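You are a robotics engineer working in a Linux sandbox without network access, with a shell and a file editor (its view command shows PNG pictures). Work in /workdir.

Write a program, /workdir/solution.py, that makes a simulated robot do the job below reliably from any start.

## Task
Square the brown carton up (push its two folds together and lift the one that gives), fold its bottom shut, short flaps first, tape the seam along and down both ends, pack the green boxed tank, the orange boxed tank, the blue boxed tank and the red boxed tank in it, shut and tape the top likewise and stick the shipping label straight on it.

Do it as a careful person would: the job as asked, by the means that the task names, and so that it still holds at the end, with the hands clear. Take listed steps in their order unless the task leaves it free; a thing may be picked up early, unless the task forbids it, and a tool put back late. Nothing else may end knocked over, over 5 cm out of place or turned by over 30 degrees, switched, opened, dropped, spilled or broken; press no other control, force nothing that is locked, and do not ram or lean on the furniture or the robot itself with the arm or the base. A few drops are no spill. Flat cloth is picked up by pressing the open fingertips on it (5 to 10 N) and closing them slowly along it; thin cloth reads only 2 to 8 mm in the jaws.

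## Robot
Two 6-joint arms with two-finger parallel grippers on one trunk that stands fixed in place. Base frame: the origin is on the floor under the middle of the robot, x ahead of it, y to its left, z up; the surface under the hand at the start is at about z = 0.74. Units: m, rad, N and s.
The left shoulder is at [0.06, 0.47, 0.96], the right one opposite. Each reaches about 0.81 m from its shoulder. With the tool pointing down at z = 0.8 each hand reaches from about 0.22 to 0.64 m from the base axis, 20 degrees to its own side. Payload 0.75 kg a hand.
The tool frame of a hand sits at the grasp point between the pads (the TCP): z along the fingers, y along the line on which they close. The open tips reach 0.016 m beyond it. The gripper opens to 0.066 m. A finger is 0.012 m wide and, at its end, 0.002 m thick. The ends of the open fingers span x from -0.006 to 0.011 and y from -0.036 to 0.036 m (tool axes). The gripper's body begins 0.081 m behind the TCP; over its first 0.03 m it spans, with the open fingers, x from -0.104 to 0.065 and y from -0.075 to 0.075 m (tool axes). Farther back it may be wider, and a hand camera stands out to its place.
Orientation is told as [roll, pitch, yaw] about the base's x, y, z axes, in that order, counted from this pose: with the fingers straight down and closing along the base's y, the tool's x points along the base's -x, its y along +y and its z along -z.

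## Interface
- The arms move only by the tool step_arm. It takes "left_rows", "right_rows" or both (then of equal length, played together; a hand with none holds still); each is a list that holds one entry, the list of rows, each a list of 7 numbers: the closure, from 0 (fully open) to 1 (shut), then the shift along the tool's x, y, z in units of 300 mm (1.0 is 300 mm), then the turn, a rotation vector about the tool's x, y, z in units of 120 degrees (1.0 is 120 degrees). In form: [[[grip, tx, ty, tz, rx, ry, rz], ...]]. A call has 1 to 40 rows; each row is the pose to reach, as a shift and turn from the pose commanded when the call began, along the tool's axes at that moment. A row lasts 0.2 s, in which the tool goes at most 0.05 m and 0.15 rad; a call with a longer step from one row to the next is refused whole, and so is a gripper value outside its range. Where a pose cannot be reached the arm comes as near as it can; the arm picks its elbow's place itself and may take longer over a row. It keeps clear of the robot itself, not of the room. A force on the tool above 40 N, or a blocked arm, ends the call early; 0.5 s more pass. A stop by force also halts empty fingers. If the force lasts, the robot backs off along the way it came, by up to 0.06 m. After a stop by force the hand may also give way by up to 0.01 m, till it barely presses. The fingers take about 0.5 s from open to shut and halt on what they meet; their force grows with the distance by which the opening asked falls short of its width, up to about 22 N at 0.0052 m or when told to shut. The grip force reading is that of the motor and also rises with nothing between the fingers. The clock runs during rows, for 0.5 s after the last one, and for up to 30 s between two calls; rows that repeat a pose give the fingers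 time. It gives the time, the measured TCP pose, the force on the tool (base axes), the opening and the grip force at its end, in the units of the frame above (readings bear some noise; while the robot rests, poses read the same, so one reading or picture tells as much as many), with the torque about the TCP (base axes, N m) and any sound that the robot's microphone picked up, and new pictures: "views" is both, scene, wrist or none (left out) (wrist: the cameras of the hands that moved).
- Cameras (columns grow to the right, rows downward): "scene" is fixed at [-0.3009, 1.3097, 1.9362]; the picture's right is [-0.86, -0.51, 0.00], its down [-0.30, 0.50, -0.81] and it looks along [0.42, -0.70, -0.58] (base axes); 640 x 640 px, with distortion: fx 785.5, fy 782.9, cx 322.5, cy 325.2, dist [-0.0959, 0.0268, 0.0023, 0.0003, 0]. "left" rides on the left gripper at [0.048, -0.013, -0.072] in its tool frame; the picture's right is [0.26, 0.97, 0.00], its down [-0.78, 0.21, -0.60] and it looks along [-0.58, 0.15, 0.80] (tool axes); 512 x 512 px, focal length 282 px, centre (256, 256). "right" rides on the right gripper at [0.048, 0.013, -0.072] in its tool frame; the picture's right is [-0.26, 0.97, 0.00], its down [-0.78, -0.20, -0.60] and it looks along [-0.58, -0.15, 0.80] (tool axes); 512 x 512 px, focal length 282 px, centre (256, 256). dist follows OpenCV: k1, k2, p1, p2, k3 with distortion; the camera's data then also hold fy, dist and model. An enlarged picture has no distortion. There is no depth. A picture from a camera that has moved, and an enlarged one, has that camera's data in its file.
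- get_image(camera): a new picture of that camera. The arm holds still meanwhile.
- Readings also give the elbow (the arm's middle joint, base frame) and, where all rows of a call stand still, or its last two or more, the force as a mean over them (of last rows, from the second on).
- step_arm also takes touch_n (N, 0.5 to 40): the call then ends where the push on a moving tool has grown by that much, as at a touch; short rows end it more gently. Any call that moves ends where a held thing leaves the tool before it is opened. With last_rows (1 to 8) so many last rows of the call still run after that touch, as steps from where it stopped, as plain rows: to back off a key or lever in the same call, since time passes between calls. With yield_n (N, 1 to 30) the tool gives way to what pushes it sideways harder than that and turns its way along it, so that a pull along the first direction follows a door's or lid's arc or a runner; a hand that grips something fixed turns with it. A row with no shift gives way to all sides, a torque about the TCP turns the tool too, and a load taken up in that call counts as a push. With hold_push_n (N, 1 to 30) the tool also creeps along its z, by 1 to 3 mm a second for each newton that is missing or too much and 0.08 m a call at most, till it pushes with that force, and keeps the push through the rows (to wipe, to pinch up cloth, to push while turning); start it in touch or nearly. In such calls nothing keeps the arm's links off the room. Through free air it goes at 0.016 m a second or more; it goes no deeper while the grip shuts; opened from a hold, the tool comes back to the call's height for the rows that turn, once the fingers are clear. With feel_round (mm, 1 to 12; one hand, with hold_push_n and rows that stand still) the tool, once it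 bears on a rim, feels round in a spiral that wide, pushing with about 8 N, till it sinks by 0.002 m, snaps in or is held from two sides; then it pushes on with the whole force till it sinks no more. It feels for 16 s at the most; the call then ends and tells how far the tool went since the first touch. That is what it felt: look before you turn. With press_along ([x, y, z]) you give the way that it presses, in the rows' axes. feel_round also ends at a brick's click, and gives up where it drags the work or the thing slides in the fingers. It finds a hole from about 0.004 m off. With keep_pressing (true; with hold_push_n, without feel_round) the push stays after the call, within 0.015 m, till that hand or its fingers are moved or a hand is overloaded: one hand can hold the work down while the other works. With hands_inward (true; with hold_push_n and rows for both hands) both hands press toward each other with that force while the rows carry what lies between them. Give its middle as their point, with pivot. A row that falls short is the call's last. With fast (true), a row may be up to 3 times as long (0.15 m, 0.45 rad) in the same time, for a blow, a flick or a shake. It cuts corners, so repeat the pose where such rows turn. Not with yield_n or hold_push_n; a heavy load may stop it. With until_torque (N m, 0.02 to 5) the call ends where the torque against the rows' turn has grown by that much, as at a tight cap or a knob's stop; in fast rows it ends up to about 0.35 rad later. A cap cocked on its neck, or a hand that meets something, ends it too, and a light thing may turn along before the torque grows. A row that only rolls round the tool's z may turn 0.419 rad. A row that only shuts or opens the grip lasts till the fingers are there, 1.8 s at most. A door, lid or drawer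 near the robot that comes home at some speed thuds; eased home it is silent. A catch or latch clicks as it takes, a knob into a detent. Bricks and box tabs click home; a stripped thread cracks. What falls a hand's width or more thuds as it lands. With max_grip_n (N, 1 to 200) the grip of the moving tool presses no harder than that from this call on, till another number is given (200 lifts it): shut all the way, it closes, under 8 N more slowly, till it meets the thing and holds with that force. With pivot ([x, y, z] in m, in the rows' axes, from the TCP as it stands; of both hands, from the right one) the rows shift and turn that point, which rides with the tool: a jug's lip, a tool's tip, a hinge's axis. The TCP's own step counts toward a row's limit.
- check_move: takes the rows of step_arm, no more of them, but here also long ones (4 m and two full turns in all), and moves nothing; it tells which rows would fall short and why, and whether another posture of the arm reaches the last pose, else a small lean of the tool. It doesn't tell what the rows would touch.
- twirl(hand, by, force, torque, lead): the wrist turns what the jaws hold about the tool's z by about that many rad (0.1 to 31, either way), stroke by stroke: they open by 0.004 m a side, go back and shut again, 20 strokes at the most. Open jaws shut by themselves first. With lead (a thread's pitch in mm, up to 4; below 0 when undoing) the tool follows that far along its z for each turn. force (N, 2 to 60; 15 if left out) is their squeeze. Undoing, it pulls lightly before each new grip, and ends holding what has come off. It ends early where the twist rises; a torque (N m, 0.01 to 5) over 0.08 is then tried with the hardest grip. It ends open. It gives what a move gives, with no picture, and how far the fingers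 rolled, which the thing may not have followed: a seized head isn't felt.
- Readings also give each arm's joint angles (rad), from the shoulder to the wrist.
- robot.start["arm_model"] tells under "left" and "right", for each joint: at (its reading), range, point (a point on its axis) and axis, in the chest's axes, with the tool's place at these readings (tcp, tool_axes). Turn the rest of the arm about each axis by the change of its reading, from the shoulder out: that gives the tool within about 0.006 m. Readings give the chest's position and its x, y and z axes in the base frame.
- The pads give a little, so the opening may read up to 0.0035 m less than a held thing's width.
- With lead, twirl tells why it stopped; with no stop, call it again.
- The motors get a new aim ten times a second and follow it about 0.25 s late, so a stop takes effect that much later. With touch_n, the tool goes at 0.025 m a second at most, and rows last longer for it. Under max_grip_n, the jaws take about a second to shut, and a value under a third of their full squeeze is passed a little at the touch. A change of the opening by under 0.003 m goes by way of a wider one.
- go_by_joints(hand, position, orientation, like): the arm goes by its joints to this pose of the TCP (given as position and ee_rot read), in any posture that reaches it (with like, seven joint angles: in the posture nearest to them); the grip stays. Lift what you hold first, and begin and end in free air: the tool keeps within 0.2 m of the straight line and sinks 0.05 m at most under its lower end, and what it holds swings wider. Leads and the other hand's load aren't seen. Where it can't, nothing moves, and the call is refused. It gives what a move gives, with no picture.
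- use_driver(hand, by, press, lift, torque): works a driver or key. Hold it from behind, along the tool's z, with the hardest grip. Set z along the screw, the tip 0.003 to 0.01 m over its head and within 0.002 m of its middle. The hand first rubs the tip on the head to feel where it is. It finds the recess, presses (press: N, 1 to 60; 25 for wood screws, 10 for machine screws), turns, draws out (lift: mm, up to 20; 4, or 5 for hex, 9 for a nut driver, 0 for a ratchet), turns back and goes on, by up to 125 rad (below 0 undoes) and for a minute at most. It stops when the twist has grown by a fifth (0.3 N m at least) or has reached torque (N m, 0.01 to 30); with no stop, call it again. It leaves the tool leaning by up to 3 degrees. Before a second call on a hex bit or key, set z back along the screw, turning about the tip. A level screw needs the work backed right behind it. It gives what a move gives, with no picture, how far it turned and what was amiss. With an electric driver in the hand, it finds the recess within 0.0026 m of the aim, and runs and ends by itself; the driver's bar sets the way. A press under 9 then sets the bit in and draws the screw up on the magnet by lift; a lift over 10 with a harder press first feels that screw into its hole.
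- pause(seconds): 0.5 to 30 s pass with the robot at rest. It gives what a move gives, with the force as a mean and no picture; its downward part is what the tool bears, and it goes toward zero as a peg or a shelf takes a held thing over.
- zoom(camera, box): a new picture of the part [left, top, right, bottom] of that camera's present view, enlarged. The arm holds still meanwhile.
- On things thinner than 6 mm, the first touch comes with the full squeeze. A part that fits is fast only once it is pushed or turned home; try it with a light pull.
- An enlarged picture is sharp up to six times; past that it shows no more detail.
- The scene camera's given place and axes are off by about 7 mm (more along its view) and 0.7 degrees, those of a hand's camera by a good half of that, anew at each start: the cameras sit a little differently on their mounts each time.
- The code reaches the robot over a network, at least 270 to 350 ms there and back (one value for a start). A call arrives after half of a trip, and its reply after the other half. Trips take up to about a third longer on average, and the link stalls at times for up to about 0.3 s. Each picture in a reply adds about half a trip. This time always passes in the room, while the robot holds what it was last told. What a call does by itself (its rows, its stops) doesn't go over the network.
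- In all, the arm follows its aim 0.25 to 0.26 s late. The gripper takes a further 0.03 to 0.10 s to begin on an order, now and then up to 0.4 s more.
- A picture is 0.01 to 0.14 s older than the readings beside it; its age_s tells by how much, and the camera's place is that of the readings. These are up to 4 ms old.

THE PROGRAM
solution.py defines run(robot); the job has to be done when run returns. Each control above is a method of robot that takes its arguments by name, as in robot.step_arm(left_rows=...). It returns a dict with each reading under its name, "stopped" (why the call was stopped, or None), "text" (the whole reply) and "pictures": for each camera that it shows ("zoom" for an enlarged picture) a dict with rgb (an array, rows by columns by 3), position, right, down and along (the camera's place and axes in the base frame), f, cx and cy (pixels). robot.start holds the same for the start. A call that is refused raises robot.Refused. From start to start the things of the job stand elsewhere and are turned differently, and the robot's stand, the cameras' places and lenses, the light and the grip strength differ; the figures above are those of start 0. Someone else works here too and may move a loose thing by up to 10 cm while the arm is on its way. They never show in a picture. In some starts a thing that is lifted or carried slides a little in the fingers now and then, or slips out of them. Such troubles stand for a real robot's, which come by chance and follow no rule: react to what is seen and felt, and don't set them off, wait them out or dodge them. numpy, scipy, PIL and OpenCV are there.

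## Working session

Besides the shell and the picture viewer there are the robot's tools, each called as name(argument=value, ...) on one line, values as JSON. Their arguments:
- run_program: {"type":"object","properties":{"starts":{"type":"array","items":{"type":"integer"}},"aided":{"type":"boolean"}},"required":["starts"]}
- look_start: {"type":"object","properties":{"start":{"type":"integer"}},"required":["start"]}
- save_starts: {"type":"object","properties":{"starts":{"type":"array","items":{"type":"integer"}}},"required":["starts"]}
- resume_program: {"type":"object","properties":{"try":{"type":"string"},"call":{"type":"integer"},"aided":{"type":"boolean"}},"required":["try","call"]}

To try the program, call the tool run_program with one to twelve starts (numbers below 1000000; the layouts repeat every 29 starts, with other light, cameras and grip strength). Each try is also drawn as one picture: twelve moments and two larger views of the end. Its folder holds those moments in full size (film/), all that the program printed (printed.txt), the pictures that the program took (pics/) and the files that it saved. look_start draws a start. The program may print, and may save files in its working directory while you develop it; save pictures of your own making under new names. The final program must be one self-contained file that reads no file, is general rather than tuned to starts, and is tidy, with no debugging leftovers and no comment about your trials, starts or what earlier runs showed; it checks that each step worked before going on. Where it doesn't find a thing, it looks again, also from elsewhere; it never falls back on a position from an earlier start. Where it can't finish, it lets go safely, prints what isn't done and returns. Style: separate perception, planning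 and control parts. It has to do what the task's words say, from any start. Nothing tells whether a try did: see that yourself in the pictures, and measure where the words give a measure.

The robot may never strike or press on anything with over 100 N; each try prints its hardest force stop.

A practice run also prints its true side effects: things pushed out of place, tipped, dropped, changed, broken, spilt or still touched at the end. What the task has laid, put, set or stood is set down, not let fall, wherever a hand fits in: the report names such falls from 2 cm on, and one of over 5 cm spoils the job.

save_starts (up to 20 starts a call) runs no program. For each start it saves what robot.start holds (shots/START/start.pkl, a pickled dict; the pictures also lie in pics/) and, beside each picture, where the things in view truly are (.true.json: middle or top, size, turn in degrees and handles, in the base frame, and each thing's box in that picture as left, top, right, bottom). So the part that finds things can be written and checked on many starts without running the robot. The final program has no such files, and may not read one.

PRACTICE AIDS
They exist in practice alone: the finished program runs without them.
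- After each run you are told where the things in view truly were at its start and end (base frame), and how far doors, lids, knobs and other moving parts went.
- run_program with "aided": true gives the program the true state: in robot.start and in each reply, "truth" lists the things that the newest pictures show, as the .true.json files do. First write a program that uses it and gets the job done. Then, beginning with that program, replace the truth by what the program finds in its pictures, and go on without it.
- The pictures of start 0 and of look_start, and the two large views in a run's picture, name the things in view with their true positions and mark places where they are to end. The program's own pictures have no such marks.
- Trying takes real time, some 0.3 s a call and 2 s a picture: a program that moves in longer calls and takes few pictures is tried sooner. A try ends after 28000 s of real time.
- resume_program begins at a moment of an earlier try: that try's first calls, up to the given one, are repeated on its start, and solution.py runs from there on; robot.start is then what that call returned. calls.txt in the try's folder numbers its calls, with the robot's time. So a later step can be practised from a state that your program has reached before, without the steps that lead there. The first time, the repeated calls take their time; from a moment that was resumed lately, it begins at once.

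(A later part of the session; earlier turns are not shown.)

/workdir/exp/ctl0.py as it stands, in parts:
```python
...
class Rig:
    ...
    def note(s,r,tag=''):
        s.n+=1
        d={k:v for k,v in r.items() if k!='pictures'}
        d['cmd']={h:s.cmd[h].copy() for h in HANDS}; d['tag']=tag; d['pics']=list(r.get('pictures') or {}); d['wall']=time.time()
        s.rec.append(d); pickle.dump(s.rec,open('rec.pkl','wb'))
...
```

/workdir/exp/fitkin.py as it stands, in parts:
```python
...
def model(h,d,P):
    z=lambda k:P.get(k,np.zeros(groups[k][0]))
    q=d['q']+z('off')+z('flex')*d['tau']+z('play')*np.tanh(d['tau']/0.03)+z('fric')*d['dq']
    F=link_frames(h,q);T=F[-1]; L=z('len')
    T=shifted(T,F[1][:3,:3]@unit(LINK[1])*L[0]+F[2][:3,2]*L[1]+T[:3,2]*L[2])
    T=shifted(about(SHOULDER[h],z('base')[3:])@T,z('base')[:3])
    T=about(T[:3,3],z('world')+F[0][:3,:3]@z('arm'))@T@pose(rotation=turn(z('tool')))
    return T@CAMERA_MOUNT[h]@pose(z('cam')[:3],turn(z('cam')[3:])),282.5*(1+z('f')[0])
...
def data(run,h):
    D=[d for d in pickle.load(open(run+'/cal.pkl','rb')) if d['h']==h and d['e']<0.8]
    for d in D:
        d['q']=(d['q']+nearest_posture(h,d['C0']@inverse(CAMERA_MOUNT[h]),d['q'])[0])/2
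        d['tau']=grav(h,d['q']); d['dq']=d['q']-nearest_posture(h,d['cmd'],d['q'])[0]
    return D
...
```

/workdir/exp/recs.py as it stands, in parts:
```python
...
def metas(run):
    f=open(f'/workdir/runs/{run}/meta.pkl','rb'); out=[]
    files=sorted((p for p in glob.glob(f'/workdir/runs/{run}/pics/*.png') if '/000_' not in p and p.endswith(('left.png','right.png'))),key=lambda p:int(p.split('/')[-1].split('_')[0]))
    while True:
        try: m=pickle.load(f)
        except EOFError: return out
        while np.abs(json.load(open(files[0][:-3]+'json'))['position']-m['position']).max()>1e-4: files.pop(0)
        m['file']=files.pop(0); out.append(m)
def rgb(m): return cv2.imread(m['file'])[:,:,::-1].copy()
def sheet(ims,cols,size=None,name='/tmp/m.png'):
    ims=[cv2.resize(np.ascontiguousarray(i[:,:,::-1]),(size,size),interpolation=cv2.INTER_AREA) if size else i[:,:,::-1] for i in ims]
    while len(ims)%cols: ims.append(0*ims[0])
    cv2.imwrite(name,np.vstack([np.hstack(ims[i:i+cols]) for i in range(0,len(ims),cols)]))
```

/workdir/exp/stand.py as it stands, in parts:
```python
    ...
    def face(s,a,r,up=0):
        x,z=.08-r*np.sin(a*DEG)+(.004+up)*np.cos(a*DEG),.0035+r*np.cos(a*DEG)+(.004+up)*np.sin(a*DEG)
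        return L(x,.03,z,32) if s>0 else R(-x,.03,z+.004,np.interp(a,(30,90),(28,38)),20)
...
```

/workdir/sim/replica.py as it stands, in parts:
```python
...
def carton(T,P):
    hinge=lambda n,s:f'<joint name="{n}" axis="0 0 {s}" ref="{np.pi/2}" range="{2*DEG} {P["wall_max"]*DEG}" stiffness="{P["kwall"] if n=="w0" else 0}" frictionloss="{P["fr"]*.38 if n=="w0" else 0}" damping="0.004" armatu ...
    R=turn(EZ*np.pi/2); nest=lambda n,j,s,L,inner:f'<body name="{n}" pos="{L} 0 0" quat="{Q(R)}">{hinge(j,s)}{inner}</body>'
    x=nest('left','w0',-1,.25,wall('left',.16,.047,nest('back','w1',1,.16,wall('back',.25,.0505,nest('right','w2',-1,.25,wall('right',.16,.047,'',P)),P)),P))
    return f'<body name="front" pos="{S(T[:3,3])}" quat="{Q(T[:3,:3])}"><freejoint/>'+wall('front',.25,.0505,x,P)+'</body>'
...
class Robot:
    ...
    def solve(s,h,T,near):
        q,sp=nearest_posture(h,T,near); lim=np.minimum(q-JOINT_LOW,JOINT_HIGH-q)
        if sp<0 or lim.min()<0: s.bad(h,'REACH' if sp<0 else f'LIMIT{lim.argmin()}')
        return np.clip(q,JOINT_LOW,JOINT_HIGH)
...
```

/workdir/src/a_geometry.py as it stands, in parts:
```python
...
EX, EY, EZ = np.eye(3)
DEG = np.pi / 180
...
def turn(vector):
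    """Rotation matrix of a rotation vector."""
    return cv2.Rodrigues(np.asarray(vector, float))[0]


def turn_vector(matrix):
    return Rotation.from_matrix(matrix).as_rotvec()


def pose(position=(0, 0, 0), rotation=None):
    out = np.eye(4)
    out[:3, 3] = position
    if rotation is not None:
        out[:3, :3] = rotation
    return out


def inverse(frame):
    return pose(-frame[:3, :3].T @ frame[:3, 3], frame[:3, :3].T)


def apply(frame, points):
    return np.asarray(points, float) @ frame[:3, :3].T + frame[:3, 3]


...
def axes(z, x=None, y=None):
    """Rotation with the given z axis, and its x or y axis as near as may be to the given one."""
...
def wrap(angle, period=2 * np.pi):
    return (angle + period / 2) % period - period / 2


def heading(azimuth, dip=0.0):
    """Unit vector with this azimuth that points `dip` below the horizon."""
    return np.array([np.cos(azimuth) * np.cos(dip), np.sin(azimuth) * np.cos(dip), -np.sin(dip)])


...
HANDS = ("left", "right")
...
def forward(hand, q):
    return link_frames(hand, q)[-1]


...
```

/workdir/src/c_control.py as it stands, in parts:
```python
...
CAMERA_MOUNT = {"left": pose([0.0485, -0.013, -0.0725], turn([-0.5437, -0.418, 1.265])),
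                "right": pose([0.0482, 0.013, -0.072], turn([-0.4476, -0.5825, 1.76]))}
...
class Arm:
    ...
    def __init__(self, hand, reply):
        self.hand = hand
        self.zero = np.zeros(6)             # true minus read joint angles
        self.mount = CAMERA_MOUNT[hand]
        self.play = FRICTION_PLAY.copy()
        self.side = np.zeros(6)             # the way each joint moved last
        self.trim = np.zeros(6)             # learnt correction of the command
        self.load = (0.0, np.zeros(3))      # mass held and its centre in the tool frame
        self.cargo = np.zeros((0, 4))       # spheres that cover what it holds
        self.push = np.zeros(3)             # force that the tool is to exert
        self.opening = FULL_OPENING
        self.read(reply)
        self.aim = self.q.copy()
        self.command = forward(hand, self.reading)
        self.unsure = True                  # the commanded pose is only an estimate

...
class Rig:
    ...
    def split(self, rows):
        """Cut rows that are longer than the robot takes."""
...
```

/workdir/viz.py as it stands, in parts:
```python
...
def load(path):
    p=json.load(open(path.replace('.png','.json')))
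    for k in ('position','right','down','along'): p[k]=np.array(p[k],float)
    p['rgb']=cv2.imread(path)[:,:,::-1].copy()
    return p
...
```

View /tmp/m.png

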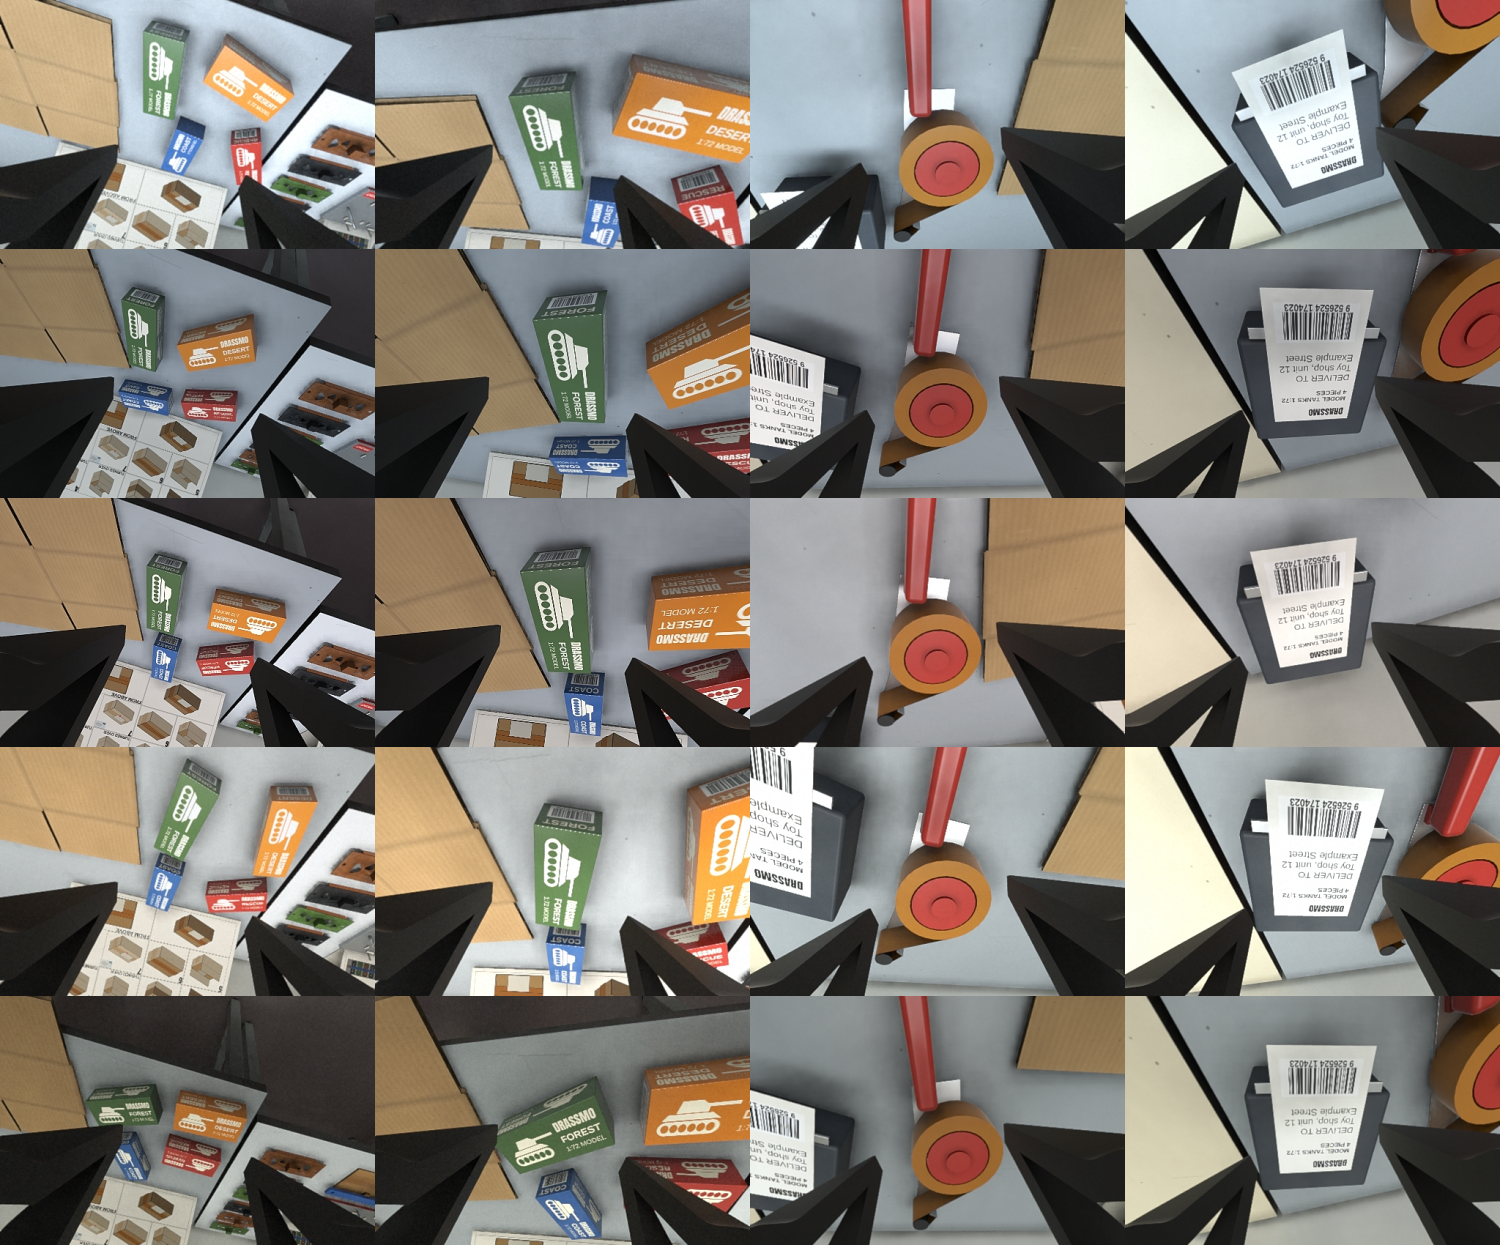

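```bash
cd /workdir && cat > src/a2_things.py <<'E'


# ======================================================================
# The things of the job, as lists of (paint, corners of a convex part)
# ======================================================================

TABLE = 0.74
LONG, SHORT, FLAP, BOARD = 0.25, 0.16, 0.08, 0.003    # the carton's inner sides, its flaps, its thickness
LONG_HINGE, SHORT_HINGE = 0.0505, 0.047               # from the middle of the walls
TANK = np.array([0.115, 0.052, 0.042])
TANK_PAINTS = ("green", "orange", "blue", "red")
LABEL = np.array([0.114, 0.076])
LABEL_HEIGHT = 0.075                                  # on its feeder
GUN_HEIGHT = 0.029                                    # of its middle, as it lies
ROLL, ROLL_RADIUS = np.array([0.031, 0.009, 0]), 0.0535
ROLLER, ROLLER_RADIUS = np.array([0.141, -0.05, 0]), 0.012
FINGERTIP = np.array([0.003, 0, 0.016])


def box(low, high):
    return np.array([[x, y, z] for x in (low[0], high[0]) for y in (low[1], high[1]) for z in (low[2], high[2])], float)


def drum(centre, radius, heights):
    return np.array([centre + radius * heading(angle) + z * EZ for angle in np.arange(32) * np.pi / 16 for z in heights])


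def carton_parts(form):
    """The carton about its middle: y along the seam, z up its tube.

    form: the skew of the short walls, then the angles of the upper and of the lower flaps, each in the
    order +x, +y, -x, -y; a flap is open at 0 and shut at a right angle.
    """
    across, parts = heading(form[0]), []
    sides = [(across * SHORT / 2, EY, LONG, LONG_HINGE), (EY * LONG / 2, -across, SHORT, SHORT_HINGE)]
    sides += [(-middle, -along, length, hinge) for middle, along, length, hinge in sides]
    for k, (middle, along, length, hinge) in enumerate(sides):
        wall = pose(middle, axes(EZ, y=along))
        parts.append(apply(wall, box((0, -length / 2, -hinge), (BOARD, length / 2, hinge))))
        for end, angle in ((1, form[1 + k]), (-1, form[5 + k])):
            flap = box((0, BOARD - length / 2, 0), (BOARD, length / 2 - BOARD, end * FLAP))
            parts.append(apply(wall @ pose(end * hinge * EZ, turn(-end * angle * EY)), flap))
    return [("card", corners) for corners in parts]


def lying_parts(form):
    """The carton on a long wall, opened by the angle form[0]: x along its tube, y to the lower fold, z up."""
    middle = SHORT / 2 * np.array([0, -np.cos(form[0]), np.sin(form[0])]) + BOARD * EZ
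    frame = pose(middle, axes(EX, x=EZ))
    return [(paint, apply(frame, corners)) for paint, corners in carton_parts(np.r_[90 * DEG - form[0], np.zeros(8)])]


def tank_parts(paint, size=TANK):
    return lambda form: [(paint, box(-size / 2, size / 2))]


def gun_parts(form):
    """The tape gun: x from the handle to the roller, z along the roller."""
    handle = np.vstack([box((-0.1535, -0.0295 + cut, -0.011 - cut), (-0.031, -0.0075 - cut, 0.011 + cut)) for cut in (0, 0.004)])
    return [("red", handle), ("tape", drum(ROLL, ROLL_RADIUS, (-0.024, 0.024))), ("red", drum(ROLL, 0.0365, (0.025,)))]


def label_parts(form):
    """The label about its middle: x away from its free end, z out of its face."""
    return [("white", box((*-LABEL / 2, 0), (*LABEL / 2, 0)))]


def feeder_parts(form):
    """The label with the rim of its feeder."""
    rims = [((-0.025, side * 0.042, 0), (0.08, side * 0.055, 0)) for side in (-1, 1)] + [((0.062, -0.05, 0), (0.08, 0.05, 0))]
    return label_parts(form) + [("dark", box(*rim)) for rim in rims]


def finger_parts(opening, length):
    """So much of both fingers' ends, in the tool frame."""
    tip = box((-0.002, 0, 0.016), (0.008, 0.002, 0.016))
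    root = tip + length * box((-0.364, 0, -1), (0.231, 0.445, -1))
    return [("dark", (np.vstack([tip, root]) + EY * opening / 2) * (1, side, 1)) for side in (-1, 1)]
E
cat > src/b2_perception.py <<'E'


# ======================================================================
# Perception: pictures and the fitting of shapes
# ======================================================================

CARD_COLOUR = np.array([160, 132, 95])
PAINTS = {  # hue and its spread (degrees), range of saturation, range of brightness
    "card": (34, 13, (0.29, 2), (30, 999)),
    "tape": (32, 11, (0.58, 2), (30, 999)),
    "orange": (26, 10, (0.56, 2), (40, 999)),
    "red": (2, 13, (0.4, 2), (45, 999)),
    "green": (112, 45, (0.2, 2), (25, 999)),
    "blue": (220, 22, (0.36, 2), (30, 999)),
    "white": (0, 999, (-1, 0.17), (115, 999)),
    "dark": (0, 999, (-1, 2), (-99, 88)),
}


def within(value, low, high, softness):
    return np.clip(np.minimum(value - low, high - value) / softness + 0.5, 0, 1)


def sample(image, pixels):
    """Values of an image at an array of pixels; 0 outside it."""
    grid = np.asarray(pixels, np.float32).reshape(len(pixels), -1, 2)
    return cv2.remap(image, grid, None, cv2.INTER_LINEAR).reshape(pixels.shape[:-1] + image.shape[2:])


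def colour_gain(images):
    """Factors for red, green and blue that undo a camera's cast, from pictures that show much card."""
    pixels = np.vstack([cv2.resize(image, (128, 128), interpolation=cv2.INTER_AREA) for image in images]).astype(np.float32)
    hue, saturation, value = cv2.split(cv2.cvtColor(pixels, cv2.COLOR_RGB2HSV))
    card = (np.abs(hue - 34) < 16) & (saturation > 0.22) & (value > 60)
    card = cv2.erode(card.astype(np.uint8), np.ones((7, 7))) > 0
    return CARD_COLOUR / np.median(pixels[card], axis=0) if card.sum() > 300 else np.ones(3)


class Picture:
    """A hand camera's picture; `beside` are the spheres of the other arm, which may be in the way."""

    def __init__(self, data, arm, beside):
        self.arm, self.reading, self.width, self.beside = arm, arm.reading, arm.width, beside
        self.raw, self.focal, self.centre = data["rgb"], data["f"], np.array([data["cx"], data["cy"]]) - 0.5
        self.develop()

    def develop(self):
        """Work the picture up with the arm's present calibration."""
        tool = forward(self.arm.hand, self.reading + self.arm.zero)
        self.camera = tool @ self.arm.mount
        self.rgb = cv2.GaussianBlur((self.raw * self.arm.gain).astype(np.float32), (0, 0), 0.7)
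        self.hsv, self.masks = cv2.split(cv2.cvtColor(self.rgb, cv2.COLOR_RGB2HSV)), {}
        robot = np.zeros(self.raw.shape[:2], np.uint8)
        for _, corners in finger_parts(self.width, 0.075):
            cv2.fillConvexPoly(robot, cv2.convexHull(self.project(apply(tool, corners)).astype(np.int32)), 1)
        centres, radii = self.beside
        for pixel, depth, radius in zip(self.project(centres), self.depth(centres), radii):
            if depth > radius:
                cv2.circle(robot, pixel.astype(int).tolist(), int(1.3 * self.focal * radius / depth), 1, -1)
        grey = (self.hsv[2] < 115) & (self.hsv[1] * self.hsv[2] < 14)
        hidden = cv2.dilate(robot, np.ones((41, 41))) & grey
        self.clear = 1 - cv2.dilate(hidden, np.ones((5, 5))).astype(np.float32)

    def depth(self, points):
        return (points - self.camera[:3, 3]) @ self.camera[:3, 2]

    def project(self, points):
        local = (points - self.camera[:3, 3]) @ self.camera[:3, :3]
        return self.centre + self.focal * local[..., :2] / np.maximum(local[..., 2:], 0.005)

    def paint(self, name):
        """For each pixel, how surely it has this paint."""
        if name not in self.masks:
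            hue, spread, saturation, value = PAINTS[name]
            self.masks[name] = (within(wrap(self.hsv[0] - hue, 360), -spread, spread, 5)
                                * within(self.hsv[1], *saturation, 0.08) * within(self.hsv[2], *value, 20))
        return self.masks[name]

    def edges(self, paint, pixels, normals, reach):
        """Along each outward normal: how far off the paint ends, whether it does, and whether the view is clear."""
        steps = np.arange(-reach - 3, reach + 3.1, 0.5)
        grid = pixels[:, None] + steps[:, None] * normals[:, None]
        colour, inside, clear = (sample(image, grid) for image in (self.rgb, self.paint(paint), self.clear))
        if paint == "dark":
            clear[:] = 1
        ends = np.clip(inside[:, :-12] - inside[:, 12:], 0, 1) * clear[:, :-12] * clear[:, 12:]
        slope = np.linalg.norm(colour[:, 7:-5] - colour[:, 5:-7], axis=2)
        peak = np.zeros(slope.shape, bool)
        peak[:, 1:-1] = (slope[:, 1:-1] > slope[:, :-2]) & (slope[:, 1:-1] >= slope[:, 2:])
        merit = (peak & (ends > 0.5) & (slope > 3)) * slope ** 0.3 * (1 - 0.4 * np.abs(steps[6:-6]) / reach)
        best, rows = np.clip(merit.argmax(axis=1), 1, None), np.arange(len(pixels))
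        before, top, after = (slope[rows, best + k] for k in (-1, 0, 1))
        offsets = steps[6 + best] + 0.25 * (after - before) / np.maximum(2 * top - before - after, 1e-3)
        return offsets, merit.max(axis=1) > 0, clear[:, len(steps) // 2 - 6:len(steps) // 2 + 7].min(axis=1) > 0.9


def outline(parts, picture):
    """Spots on the outline of placed parts: their paints, their shares of all corners, their outward normals."""
    corners = np.vstack([part for _, part in parts])
    pixels, depths = picture.project(corners), picture.depth(corners)
    spots, hulls, first = [], [], 0
    for paint, part in parts:
        ring = first + cv2.convexHull(pixels[first:first + len(part)].astype(np.float32), returnPoints=False)[:, 0]
        first += len(part)
        sides = pixels[np.roll(ring, -1)] - pixels[ring]
        lengths = np.linalg.norm(sides, axis=1) + 1e-9
        normals = sides[:, ::-1] * (1, -1) / lengths[:, None]
        hulls.append((paint, normals, (normals * pixels[ring]).sum(axis=1)))
        for a, b, length, normal in zip(ring, np.roll(ring, -1), lengths, normals):
            count = min(int(length / 5 + 0.3), 80) * (min(depths[a], depths[b]) > 0.01)
            for share in (np.arange(count) + 0.5) / max(count, 1):
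                spots.append((paint, a, b, share * depths[a] / (share * depths[a] + (1 - share) * depths[b]), normal))
    if not spots:
        return np.zeros(0, str), np.zeros((0, len(corners))), np.zeros((0, 2))
    paints, a, b, share, normals = map(np.array, zip(*spots))
    shares = np.eye(len(corners))[a] * (1 - share[:, None]) + np.eye(len(corners))[b] * share[:, None]
    places, keep = picture.project(shares @ corners), np.ones(len(spots), bool)
    for paint, outward, limits in hulls:
        for step in (0.3, 2, 5):
            keep &= (paints != paint) | (((places + step * normals) @ outward.T - limits).max(axis=1) > 0)
    return paints[keep], shares[keep], normals[keep]


class Sighting:
    """Where a thing was seen and in what form; `support` is the share of its visible outline that was found."""

    def __init__(self, frame, form, support, count, information):
        self.frame, self.form, self.support, self.count, self.information = frame, form, support, count, information


def fit(model, frame, form, spread, pictures, reaches=(14, 9, 5, 3, 2)):
    """Move and form a model till its outline lies on the edges of its paints.

    spread: how unsure the guess is, for shifts and turns in its own frame and then for its form.
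    """
    free = np.flatnonzero(spread)
    scale = np.diag(np.asarray(spread, float))[free]

    def state(x):
        change = x @ scale
        return frame @ pose(change[:3], turn(change[3:6])), form + change[6:]

    def placed(x):
        where, shape = state(x)
        return [(paint, apply(where, corners)) for paint, corners in model(shape)]

    x, prior = np.zeros(len(free)), np.eye(len(free))
    for reach in reaches:
        parts = placed(x)
        corners = np.array([np.vstack([part for _, part in placed(x + 1e-3 * nudge)]) for nudge in np.vstack([0 * x, prior])])
        slopes, offsets, visible = np.zeros((0, len(x))), np.zeros(0), 0
        for picture in pictures:
            paints, shares, normals = outline(parts, picture)
            pixels = picture.project(shares @ corners)
            moves = 1e3 * ((pixels[1:] - pixels[0]) * normals).sum(axis=2).T
            for paint in np.unique(paints):
                own = paints == paint
                offset, found, clear = picture.edges(paint, pixels[0, own], normals[own], reach)
                slopes, offsets = np.vstack([slopes, moves[own][found]]), np.r_[offsets, offset[found]]
                visible += (found | clear).sum()
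        step = 0 * x
        for width in reach * np.array([2, 1, 0.5, 0.3, 0.3]):
            weights = 1 / (1 + ((offsets - slopes @ step) / width) ** 2) / (0.5 + reach / 4) ** 2
            information = slopes.T * weights @ slopes
            step = np.linalg.solve(information + prior, slopes.T @ (weights * offsets) - x)
        x = x + step
    count = int((np.abs(offsets - slopes @ step) < 1.8).sum())
    back = np.linalg.pinv(scale)
    return Sighting(*state(x), count / max(visible, 1), count, back @ information @ back.T)


def search(parts, height, xs, ys, yaws, pictures):
    """The level frame, among all of a grid, in which the parts best cover their paints."""
    places = np.array(np.meshgrid(xs, ys, [height])).reshape(3, -1).T
    probes = {}
    for paint, corners in parts:
        middle, some = corners.mean(axis=0), corners[::1 + 2 * (len(corners) // 24)]
        probes.setdefault(paint, []).extend([middle, *(middle + 0.85 * (some - middle))])
    merits = np.zeros((len(yaws), len(places)))
    for picture in pictures:
        for paint, points in probes.items():
            mask = cv2.blur(cv2.morphologyEx(picture.paint(paint), cv2.MORPH_CLOSE, np.ones((9, 9))), (7, 7))
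            evidence = (mask - 0.4) * picture.clear
            for merit, yaw in zip(merits, yaws):
                merit += sample(evidence, picture.project(places[:, None] + points @ turn(yaw * EZ).T)).mean(axis=1)
    turned, placed = np.unravel_index(merits.argmax(), merits.shape)
    return pose(places[placed], turn(yaws[turned] * EZ))


def offset_of(frame):
    return np.r_[frame[:3, 3], turn_vector(frame[:3, :3])]


def whitener(information, noise):
    """The matrix that scales the error of a sighting, to which so much noise is added, to unit size."""
    covariance = np.linalg.inv(information + 1e-2 * np.eye(6)) + np.diag(np.repeat(noise, 3) ** 2)
    return np.linalg.inv(np.linalg.cholesky(covariance))


def seen_from_camera(parts, pictures, spread, reaches):
    """Fit placed parts as a rigid whole; the sighting's frame is their motion in the camera's axes."""
    camera = pictures[0].camera
    local = [(paint, apply(inverse(camera), corners)) for paint, corners in parts]
    seen = fit(lambda form: local, camera, np.zeros(0), np.repeat(spread, 3), pictures, reaches)
    seen.frame = inverse(camera) @ seen.frame
    return seen
E
sed -i 's/        self.mount = CAMERA_MOUNT\[hand\]/&\n        self.gain = np.ones(3)              # undoes the colour cast of its camera/' src/c_control.py
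sed -i "2s/.*/for _f in sorted(__import__('glob').glob('\/workdir\/src\/*.py'),key=lambda p:p.replace('_','0')): exec(compile(open(_f).read(),_f,'exec'))/" exp/recs.py
cat >> exp/recs.py <<'E'
class FakeArm:
    def __init__(s,h): s.hand=h; s.zero=np.zeros(6); s.mount=CAMERA_MOUNT[h]; s.gain=np.ones(3)
def pictures_of(run):
    arms={h:FakeArm(h) for h in HANDS}; out=[]
    for m in metas(run):
        a=arms[m['h']]; a.reading,a.width=m['reading'],m['width']; vars(a).update(m.get('cal',{}))
        p=Picture(dict(m,rgb=rgb(m)),a,m.get('beside',(np.zeros((0,3)),[]))); p.meta=m; out.append(p)
    return arms,out
def draw(p,parts,frame=np.eye(4),im=None,k=1):
    im=cv2.resize(np.clip(p.rgb*(.6+.4*p.clear[...,None])+40*(1-p.clear[...,None])*EZ,0,255).astype(np.uint8),None,fx=k,fy=k) if im is None else im
    parts=[(a,apply(frame,c)) for a,c in parts]; paints,sh,n=outline(parts,p); px=p.project(sh@np.vstack([c for _,c in parts]))
    for a in set(paints):
        o,f,c=p.edges(a,px[paints==a],n[paints==a],2)
        for u,ff,cc in zip(px[paints==a],f,c): cv2.circle(im,np.round((u+.5)*k-.5).astype(int).tolist(),1,(0,255,0) if ff else (255,0,0) if cc else (0,160,255),-1)
    return im
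def true(p,name): return [t for t in p.meta['truth'] if t['name']==name]
E
cat > /tmp/c1.py <<'E'
import sys,time; sys.path.insert(0,'exp')
from recs import *
ims=[]; ALL={}
for s in(0,1,2,3,4,5,6,8):
    t0=time.time(); arms,P=pictures_of(f'052_start{s}'); C=[p for p in P if p.meta['tag']=='cal']
    for h in HANDS: arms[h].gain=colour_gain([p.raw for p in C if p.arm.hand==h])
    for p in P: p.develop()
    parts=lying_parts([2*DEG]); F=search(parts,TABLE,np.arange(.3,.6,.01),np.arange(-.15,.2,.01),np.arange(-30,31,3)*DEG,[C[0],C[6]])
    S=[]
    for p in C:
        G=search(parts,TABLE,F[0,3]+np.arange(-.05,.05,.005),F[1,3]+np.arange(-.05,.05,.005),np.arctan2(F[1,0],F[0,0])+np.arange(-6,7,2)*DEG,[p])
        x=seen_from_camera([(a,apply(G,c)) for a,c in parts],[p],(.02,.05),(24,14,8,4,2,2)); x.rel=x.frame@inverse(p.camera)@G; S.append(x)
        if s==1: ims.append(draw(p,parts,p.camera@x.rel))
    print(s,F[:2,3],[(round(x.support,2),x.count) for x in S],round(time.time()-t0,1)); ALL[s]=[(p.meta,x) for p,x in zip(C,S)]
sheet(ims[::2],3,500); pickle.dump({s:[(m,vars(x)) for m,x in v] for s,v in ALL.items()},open('/tmp/all.pkl','wb'))
E
python3 /tmp/c1.py | sed 's/np.float64//g'
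```

```text
0 [0.46 0.04] [((0.99), 165), ((0.84), 159), ((0.91), 125), ((0.89), 167), ((0.34), 50), ((1.0), 165), ((1.0), 179), ((0.89), 144), ((0.9), 128), ((0.99), 175), ((0.63), 112), ((0.98), 165)] 1.2
1 [0.42 0.02] [((0.99), 175), ((0.93), 171), ((0.94), 120), ((0.99), 108), ((1.0), 159), ((0.99), 138), ((0.99), 156), ((0.98), 151), ((0.98), 159), ((0.97), 145), ((1.0), 161), ((0.91), 158)] 1.4
2 [0.46 0.04] [((0.99), 170), ((0.9), 139), ((0.95), 159), ((0.97), 136), ((0.93), 155), ((0.99), 180), ((1.0), 157), ((0.87), 162), ((0.93), 125), ((1.0), 114), ((1.0), 156), ((0.96), 127)] 1.3
3 [0.45 0.  ] [((0.6), 87), ((0.49), 76), ((0.97), 122), ((0.97), 111), ((0.96), 151), ((0.95), 133), ((0.84), 128), ((0.93), 138), ((0.63), 92), ((0.75), 114), ((0.65), 97), ((0.64), 78)] 1.4
4 [ 0.49 -0.03] [((1.0), 173), ((0.95), 186), ((0.96), 134), ((0.59), 95), ((0.99), 149), ((0.98), 184), ((1.0), 180), ((0.97), 173), ((0.99), 140), ((1.0), 177), ((0.76), 116), ((1.0), 154)] 1.2
5 [0.35 0.09] [((0.99), 183), ((0.82), 158), ((0.82), 121), ((0.97), 150), ((1.0), 154), ((1.0), 148), ((1.0), 162), ((0.59), 105), ((0.68), 102), ((0.92), 121), ((1.0), 146), ((0.95), 138)] 1.1
6 [0.5  0.07] [((1.0), 195), ((0.98), 165), ((0.56), 90), ((0.56), 103), ((1.0), 144), ((1.0), 164), ((1.0), 183), ((0.92), 160), ((0.97), 138), ((1.0), 137), ((0.98), 149), ((0.91), 141)] 1.2
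8 [0.45 0.02] [((0.99), 173), ((0.96), 171), ((1.0), 123), ((0.98), 148), ((0.87), 132), ((0.71), 117), ((1.0), 163), ((0.96), 160), ((1.0), 138), ((0.99), 138), ((0.95), 136), ((0.98), 157)] 1.3
```

View /tmp/m.png

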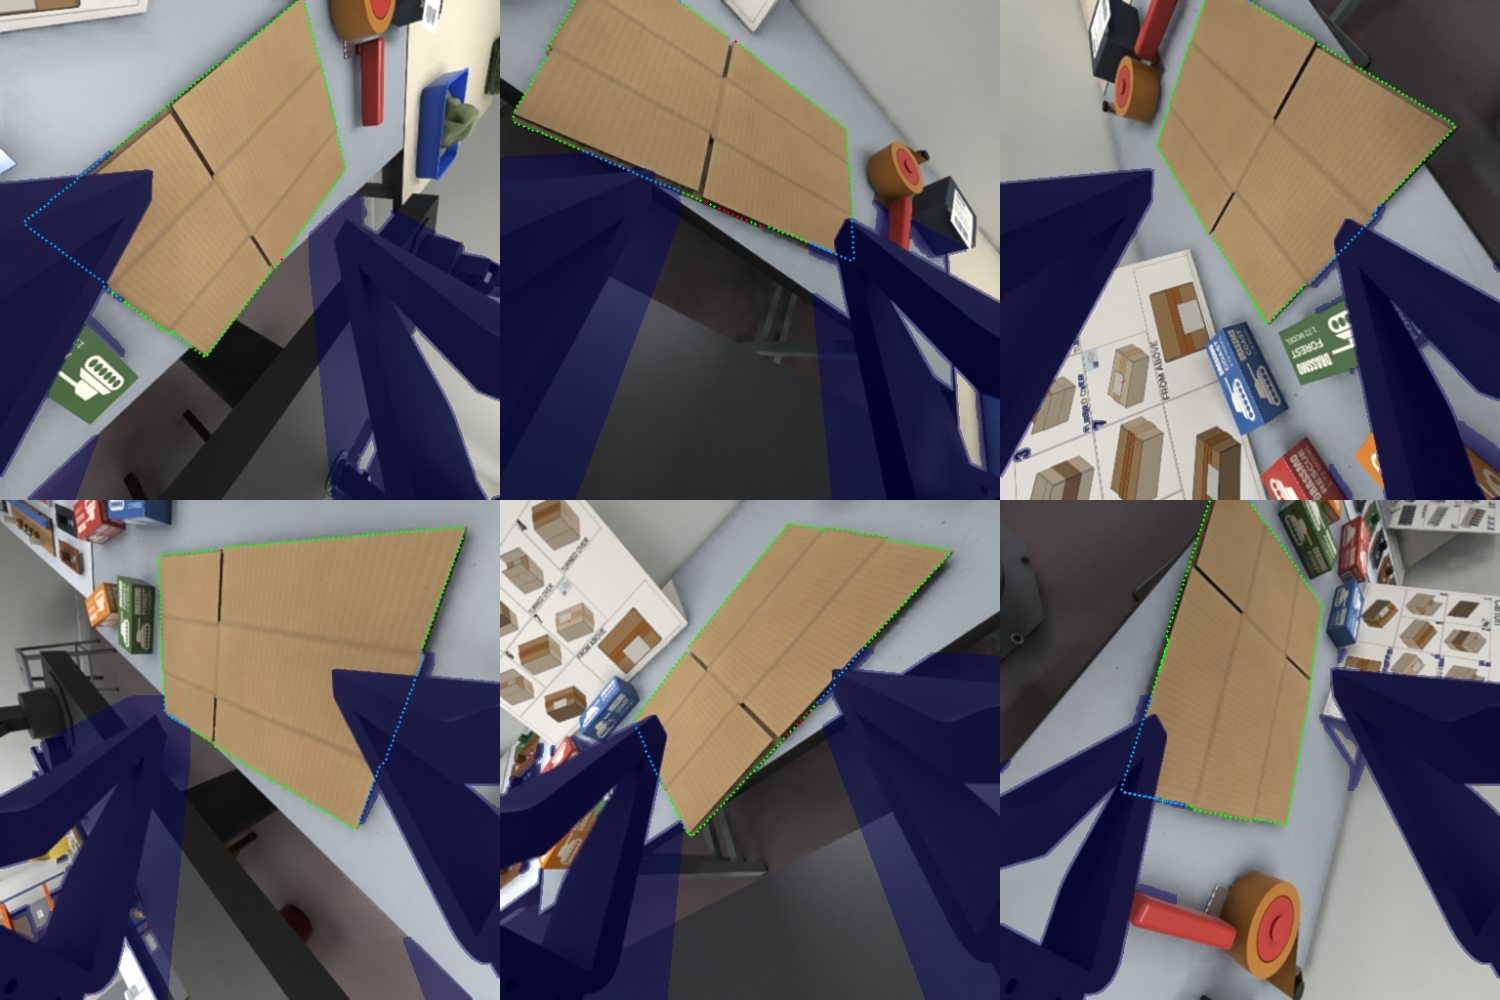

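```bash
cd /workdir && cat >> src/b2_perception.py <<'E'


def calibrate(arms, pictures, parts, frame):
    """Find the joints' zeros and the cameras' mounts from pictures of the fingers and of a thing on the table.

    Returns where the thing lies and how many pictures agree with the result.
    """
    spread = np.r_[np.tile(np.repeat([0.02, 0.02, 0.005, 0.006], 3), 2), 0.05, 0.05, 0.003, 0.2]
    x = np.zeros(len(spread))

    def unpack(x):
        x = x * spread
        zeros, mounts = {}, {}
        for hand, own in zip(HANDS, x[:24].reshape(2, 12)):
            zeros[hand], mounts[hand] = own[:6], CAMERA_MOUNT[hand] @ pose(own[6:9], turn(own[9:]))
        return zeros, mounts, frame @ pose(x[24:27], turn(x[27] * EZ))

    def errors(x, notes):
        zeros, mounts, thing = unpack(x)
        out = []
        for hand, reading, guess, seen, scale in notes:
            target = np.eye(4) if reading is None else inverse(forward(hand, reading + zeros[hand])) @ thing
            out.append(scale @ (offset_of(inverse(mounts[hand]) @ target @ inverse(guess)) - offset_of(seen)))
        return np.reshape(out, (-1, 6))

    for reaches in ((40, 28, 18, 10, 5, 3), (20, 12, 6, 3, 2), (6, 3, 2)):
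        notes, thing = [], unpack(x)[2]
        for picture in pictures:
            arm, guess = picture.arm, inverse(picture.camera) @ thing
            seen = seen_from_camera([(paint, apply(thing, corners)) for paint, corners in parts], [picture], (0.015, 0.04), reaches)
            if seen.support > 0.7 and seen.count > 50:
                notes.append((arm.hand, picture.reading, guess, seen.frame, whitener(seen.information / 8, (0.0007, 0.002))))
            if not FINGERS: continue
            tool = picture.camera @ inverse(arm.mount)
            fingers = [(paint, apply(tool, corners)) for paint, corners in finger_parts(picture.width, 0.025)]
            seen = seen_from_camera(fingers, [picture], (0.005, 0.006), reaches)
            if seen.count > 45:
                notes.append((arm.hand, None, inverse(arm.mount), seen.frame, whitener(seen.information / 100, (0.0005, 0.001))))
        x = least_squares(lambda x: np.r_[errors(x, notes).ravel(), x], x, loss="soft_l1", f_scale=2, max_nfev=12).x
        zeros, mounts, thing = unpack(x)
        for hand, arm in arms.items():
            arm.zero, arm.mount = zeros[hand], mounts[hand]
        for picture in pictures:
            picture.develop()
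    sizes = np.linalg.norm(errors(x, [note for note in notes if note[1] is not None]), axis=1)
    return thing, sizes, x*spread, len(notes)
E
sed -i 's/    "tape": (32/    "lit card": (34, 13, (0.29, 2), (112, 999)),\n&/' src/b2_perception.py
cat >> src/a2_things.py <<'E'


def flat_top_parts():
    """The upper face of the flat carton."""
    parts = [corners for _, corners in lying_parts([2 * DEG])]
    return [("lit card", corners[4:]) for corners in parts[:3] + parts[9:]]
E
cat > /tmp/c2.py <<'E'
import sys,time; sys.path.insert(0,'exp')
import recs; from recs import *
import recs as R_
R_.FINGERS=int(sys.argv[1]); CAL={}
for s in(0,1,2,3,4,5,6,8):
  for name,parts in(('all',lying_parts([2*DEG])),('top',flat_top_parts()))[int(sys.argv[2]):]:
    t0=time.time(); arms,P=pictures_of(f'052_start{s}'); C=[p for p in P if p.meta['tag']=='cal']
    for h in HANDS: arms[h].gain=colour_gain([p.raw for p in C if p.arm.hand==h])
    for p in P: p.develop()
    F=search(parts,TABLE,np.arange(.3,.6,.01),np.arange(-.15,.2,.01),np.arange(-30,31,3)*DEG,C)
    F,e,x,n=calibrate(arms,C,parts,F); t=[t for p in C for t in true(p,'brown carton')][0]
    print(s,name,((F[:3,3]-[*t['centre'][:2],.74])*1000).round(1),round(np.arctan2(F[1,0],F[0,0])/DEG-90-t['yaw'],1),len(e),n,np.sqrt(np.mean(e**2)).round(1),*[(x[k:k+12]*1000).round().astype(int) for k in(0,12)],round(time.time()-t0))
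  CAL[s]={h:dict(zero=a.zero,mount=a.mount,gain=a.gain) for h,a in arms.items()}
pickle.dump(CAL,open('sim/cal.pkl','wb'))
E
python3 /tmp/c2.py 0 0 | sed 's/  */ /g'
```

```text
0 all [-5.7 1.5 2.4] 0.3 12 12 1.9 [ 12 -9 9 -24 27 5 3 -4 -7 3 2 2] [-6 -5 4 21 20 27 2 1 2 8 0 3] 4
0 top [-6.2 0.9 2.6] 0.2 12 12 2.0 [ 10 -10 9 -24 28 5 4 -5 -6 2 2 2] [-5 -8 8 21 19 27 2 1 3 9 0 2] 3
1 all [ 8.4 -9.1 3.2] -0.9 12 12 1.7 [-18 -1 0 -8 -83 -5 2 -1 6 -1 -3 -3] [-20 0 4 -3 -7 -16 2 3 -6 2 -1 -3] 4
1 top [ 8.5 -9.1 1.9] -1.0 12 12 1.5 [-17 0 -1 -8 -82 -6 1 -2 7 -3 -1 -1] [-20 -2 7 -3 -9 -17 2 2 -4 2 0 -2] 3
2 all [5.6 6.7 2.6] 0.6 12 12 1.8 [ 2 -1 3 20 -18 -34 4 4 0 -2 8 2] [ 16 -3 -3 -23 -36 1 1 4 -6 1 1 0] 4
2 top [6.1 4.8 1.5] 0.4 12 12 2.2 [ 1 -4 5 20 -20 -34 5 6 4 5 6 1] [ 15 -1 -3 -24 -36 0 2 3 -6 0 -1 -1] 3
3 all [ 5.2 -1.2 1. ] -0.0 12 12 1.7 [ 20 -8 7 -51 -22 19 1 1 -2 -2 -1 1] [-15 9 -10 33 -9 1 2 5 -5 2 5 4] 4
3 top [ 4.7 -0.3 0.4] -0.1 12 12 1.4 [ 20 -7 8 -51 -20 17 -1 1 -2 -3 2 3] [-13 5 -6 33 -12 0 2 4 -3 2 6 4] 3
4 all [0.3 5.5 1.2] 0.3 12 12 2.0 [-1 1 5 30 5 51 -3 4 5 -3 -1 3] [ 7 10 -19 2 12 -70 3 -2 4 -1 0 -5] 4
4 top [2.1 2.6 0.7] -0.1 12 12 1.9 [-3 0 4 30 4 53 -3 4 8 -1 0 4] [ 2 10 -17 2 12 -72 4 -2 4 0 -1 -6] 3
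5 all [6.5 0.8 5. ] 0.7 11 11 4.4 [ -3 4 -10 25 -7 17 1 -3 -1 -3 -1 1] [ 20 -2 3 -55 -51 -49 -1 0 0 -5 -2 -5] 5
5 top [ 7.7 0.5 -1.1] 0.6 12 12 2.3 [ -1 -2 2 25 -17 29 2 -4 5 1 -3 0] [ 21 12 -1 -55 -55 -51 -1 0 1 -4 -2 -5] 3
6 all [-3.7 1.2 2. ] 0.3 12 12 1.3 [ -4 4 -7 27 35 -62 1 0 -1 5 9 1] [ 16 0 2 -40 6 -31 -1 0 1 0 4 0] 4
6 top [-2.1 -0.2 0.3] -0.0 12 12 1.7 [ -5 2 -5 27 32 -58 1 0 3 7 9 1] [ 14 2 2 -40 5 -30 0 0 2 1 3 0] 3
8 all [-6.3 -0.6 0.9] 0.4 12 12 1.3 [ 17 6 -5 -25 59 31 1 2 -5 2 -1 2] [ 6 0 6 -23 17 -21 -2 2 -7 1 1 -1] 4
8 top [-5. -1.7 -0.6] 0.1 12 12 1.5 [ 16 3 -3 -25 56 34 1 1 -1 5 -1 2] [ 3 1 8 -23 16 -19 -1 2 -5 1 1 -1] 2
```

```bash
cd /workdir && python3 /tmp/c2.py 1 0 | sed 's/  */ /g'; cat > /tmp/c3.py <<'E'
import sys,time; sys.path.insert(0,'exp')
from recs import *
CAL=pickle.load(open('sim/cal.pkl','rb')); arms,P=pictures_of('052_start0'); ims=[]
for h in HANDS: vars(arms[h]).update(CAL[0][h])
for p in(P[7],P[16]):
    p.develop(); T=p.camera@inverse(p.arm.mount); im=draw(p,finger_parts(p.width,.025),T,im=cv2.resize((255*(p.raw/255)**.6).astype(np.uint8),None,fx=3,fy=3),k=3); ims.append(im[540:1020])
sheet(ims,1)
E
python3 /tmp/c3.py
```

```text
0 all [-5.6 1.2 2. ] 0.3 12 15 1.9 [ 12 -9 9 -24 27 5 3 -4 -7 3 2 2] [-6 -4 4 21 20 28 2 0 2 7 0 1] 5
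0 top [-6.1 1.1 2.6] 0.2 12 13 2.0 [ 11 -10 9 -24 28 5 4 -5 -6 2 2 2] [-5 -8 8 20 19 27 3 0 3 8 0 2] 3
1 all [ 8.8 -9.6 3.2] -0.9 12 16 1.7 [-18 -2 0 -8 -83 -7 1 -2 6 -1 -2 0] [-21 0 4 -3 -7 -16 2 4 -6 2 -1 -3] 4
1 top [ 8.9 -8.8 1.7] -1.0 12 18 1.5 [-16 1 -1 -8 -82 -6 1 -2 7 -3 -1 -1] [-20 -2 6 -3 -9 -17 2 2 -4 1 -1 -2] 3
2 all [6.5 5.8 2.5] 0.5 12 16 1.7 [ 2 -4 4 20 -20 -32 5 4 2 -2 8 2] [ 14 -2 -4 -24 -35 1 1 4 -6 1 0 0] 4
2 top [7.5 3.7 1.2] 0.3 12 14 2.1 [ 1 -4 4 20 -21 -33 5 3 5 1 7 2] [ 12 0 -3 -24 -36 -1 2 3 -6 0 -1 -1] 3
3 all [ 5.8 -0.8 0.8] -0.0 12 15 1.8 [ 21 -7 7 -50 -21 17 -1 1 -2 -2 0 4] [-16 9 -10 33 -10 0 2 4 -5 1 5 4] 4
3 top [ 5.2 -0.5 0.3] -0.1 12 17 1.4 [ 20 -7 8 -51 -21 17 -2 1 -1 -3 2 4] [-14 5 -6 33 -12 0 2 3 -4 1 6 4] 3
4 all [1.3 4.1 1.1] 0.2 12 20 2.0 [-1 0 5 30 4 55 -3 4 6 -3 0 2] [ 4 10 -19 2 13 -71 3 -2 4 -1 0 -5] 4
4 top [2.3 2.2 0.7] -0.2 12 21 1.9 [-3 0 3 30 3 55 -3 3 8 -2 0 2] [ 2 11 -17 2 12 -72 4 -2 4 0 -2 -5] 3
5 all [6. 1.2 3.1] 0.9 11 14 3.9 [ -2 -1 -2 24 -13 23 2 -4 0 -2 -2 0] [ 21 4 1 -55 -51 -49 -1 0 0 -5 -2 -6] 5
5 top [ 7.8 0.8 -1.1] 0.6 12 14 2.2 [ 0 -2 2 25 -17 29 2 -4 4 1 -3 0] [ 21 11 -1 -55 -55 -50 -1 -1 1 -4 -2 -6] 3
6 all [-3.5 1.1 1.8] 0.3 12 14 1.2 [ -3 4 -7 27 34 -61 2 0 0 5 8 2] [ 15 0 1 -40 6 -31 -1 0 1 -1 3 0] 4
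6 top [-2. -0.3 0.3] -0.0 12 14 1.7 [ -5 2 -6 27 32 -59 2 -1 3 7 9 2] [ 14 2 2 -40 5 -31 0 0 2 0 3 0] 3
8 all [-6. -0.9 0.9] 0.4 12 14 1.3 [ 17 5 -5 -25 59 31 1 1 -4 2 -1 2] [ 5 1 6 -23 18 -21 -2 2 -7 0 0 -2] 4
8 top [-5.1 -2. -0.5] 0.1 12 15 1.6 [ 16 3 -3 -25 56 34 1 1 -1 4 -1 2] [ 3 1 8 -23 16 -19 -1 2 -5 1 0 -1] 3
```

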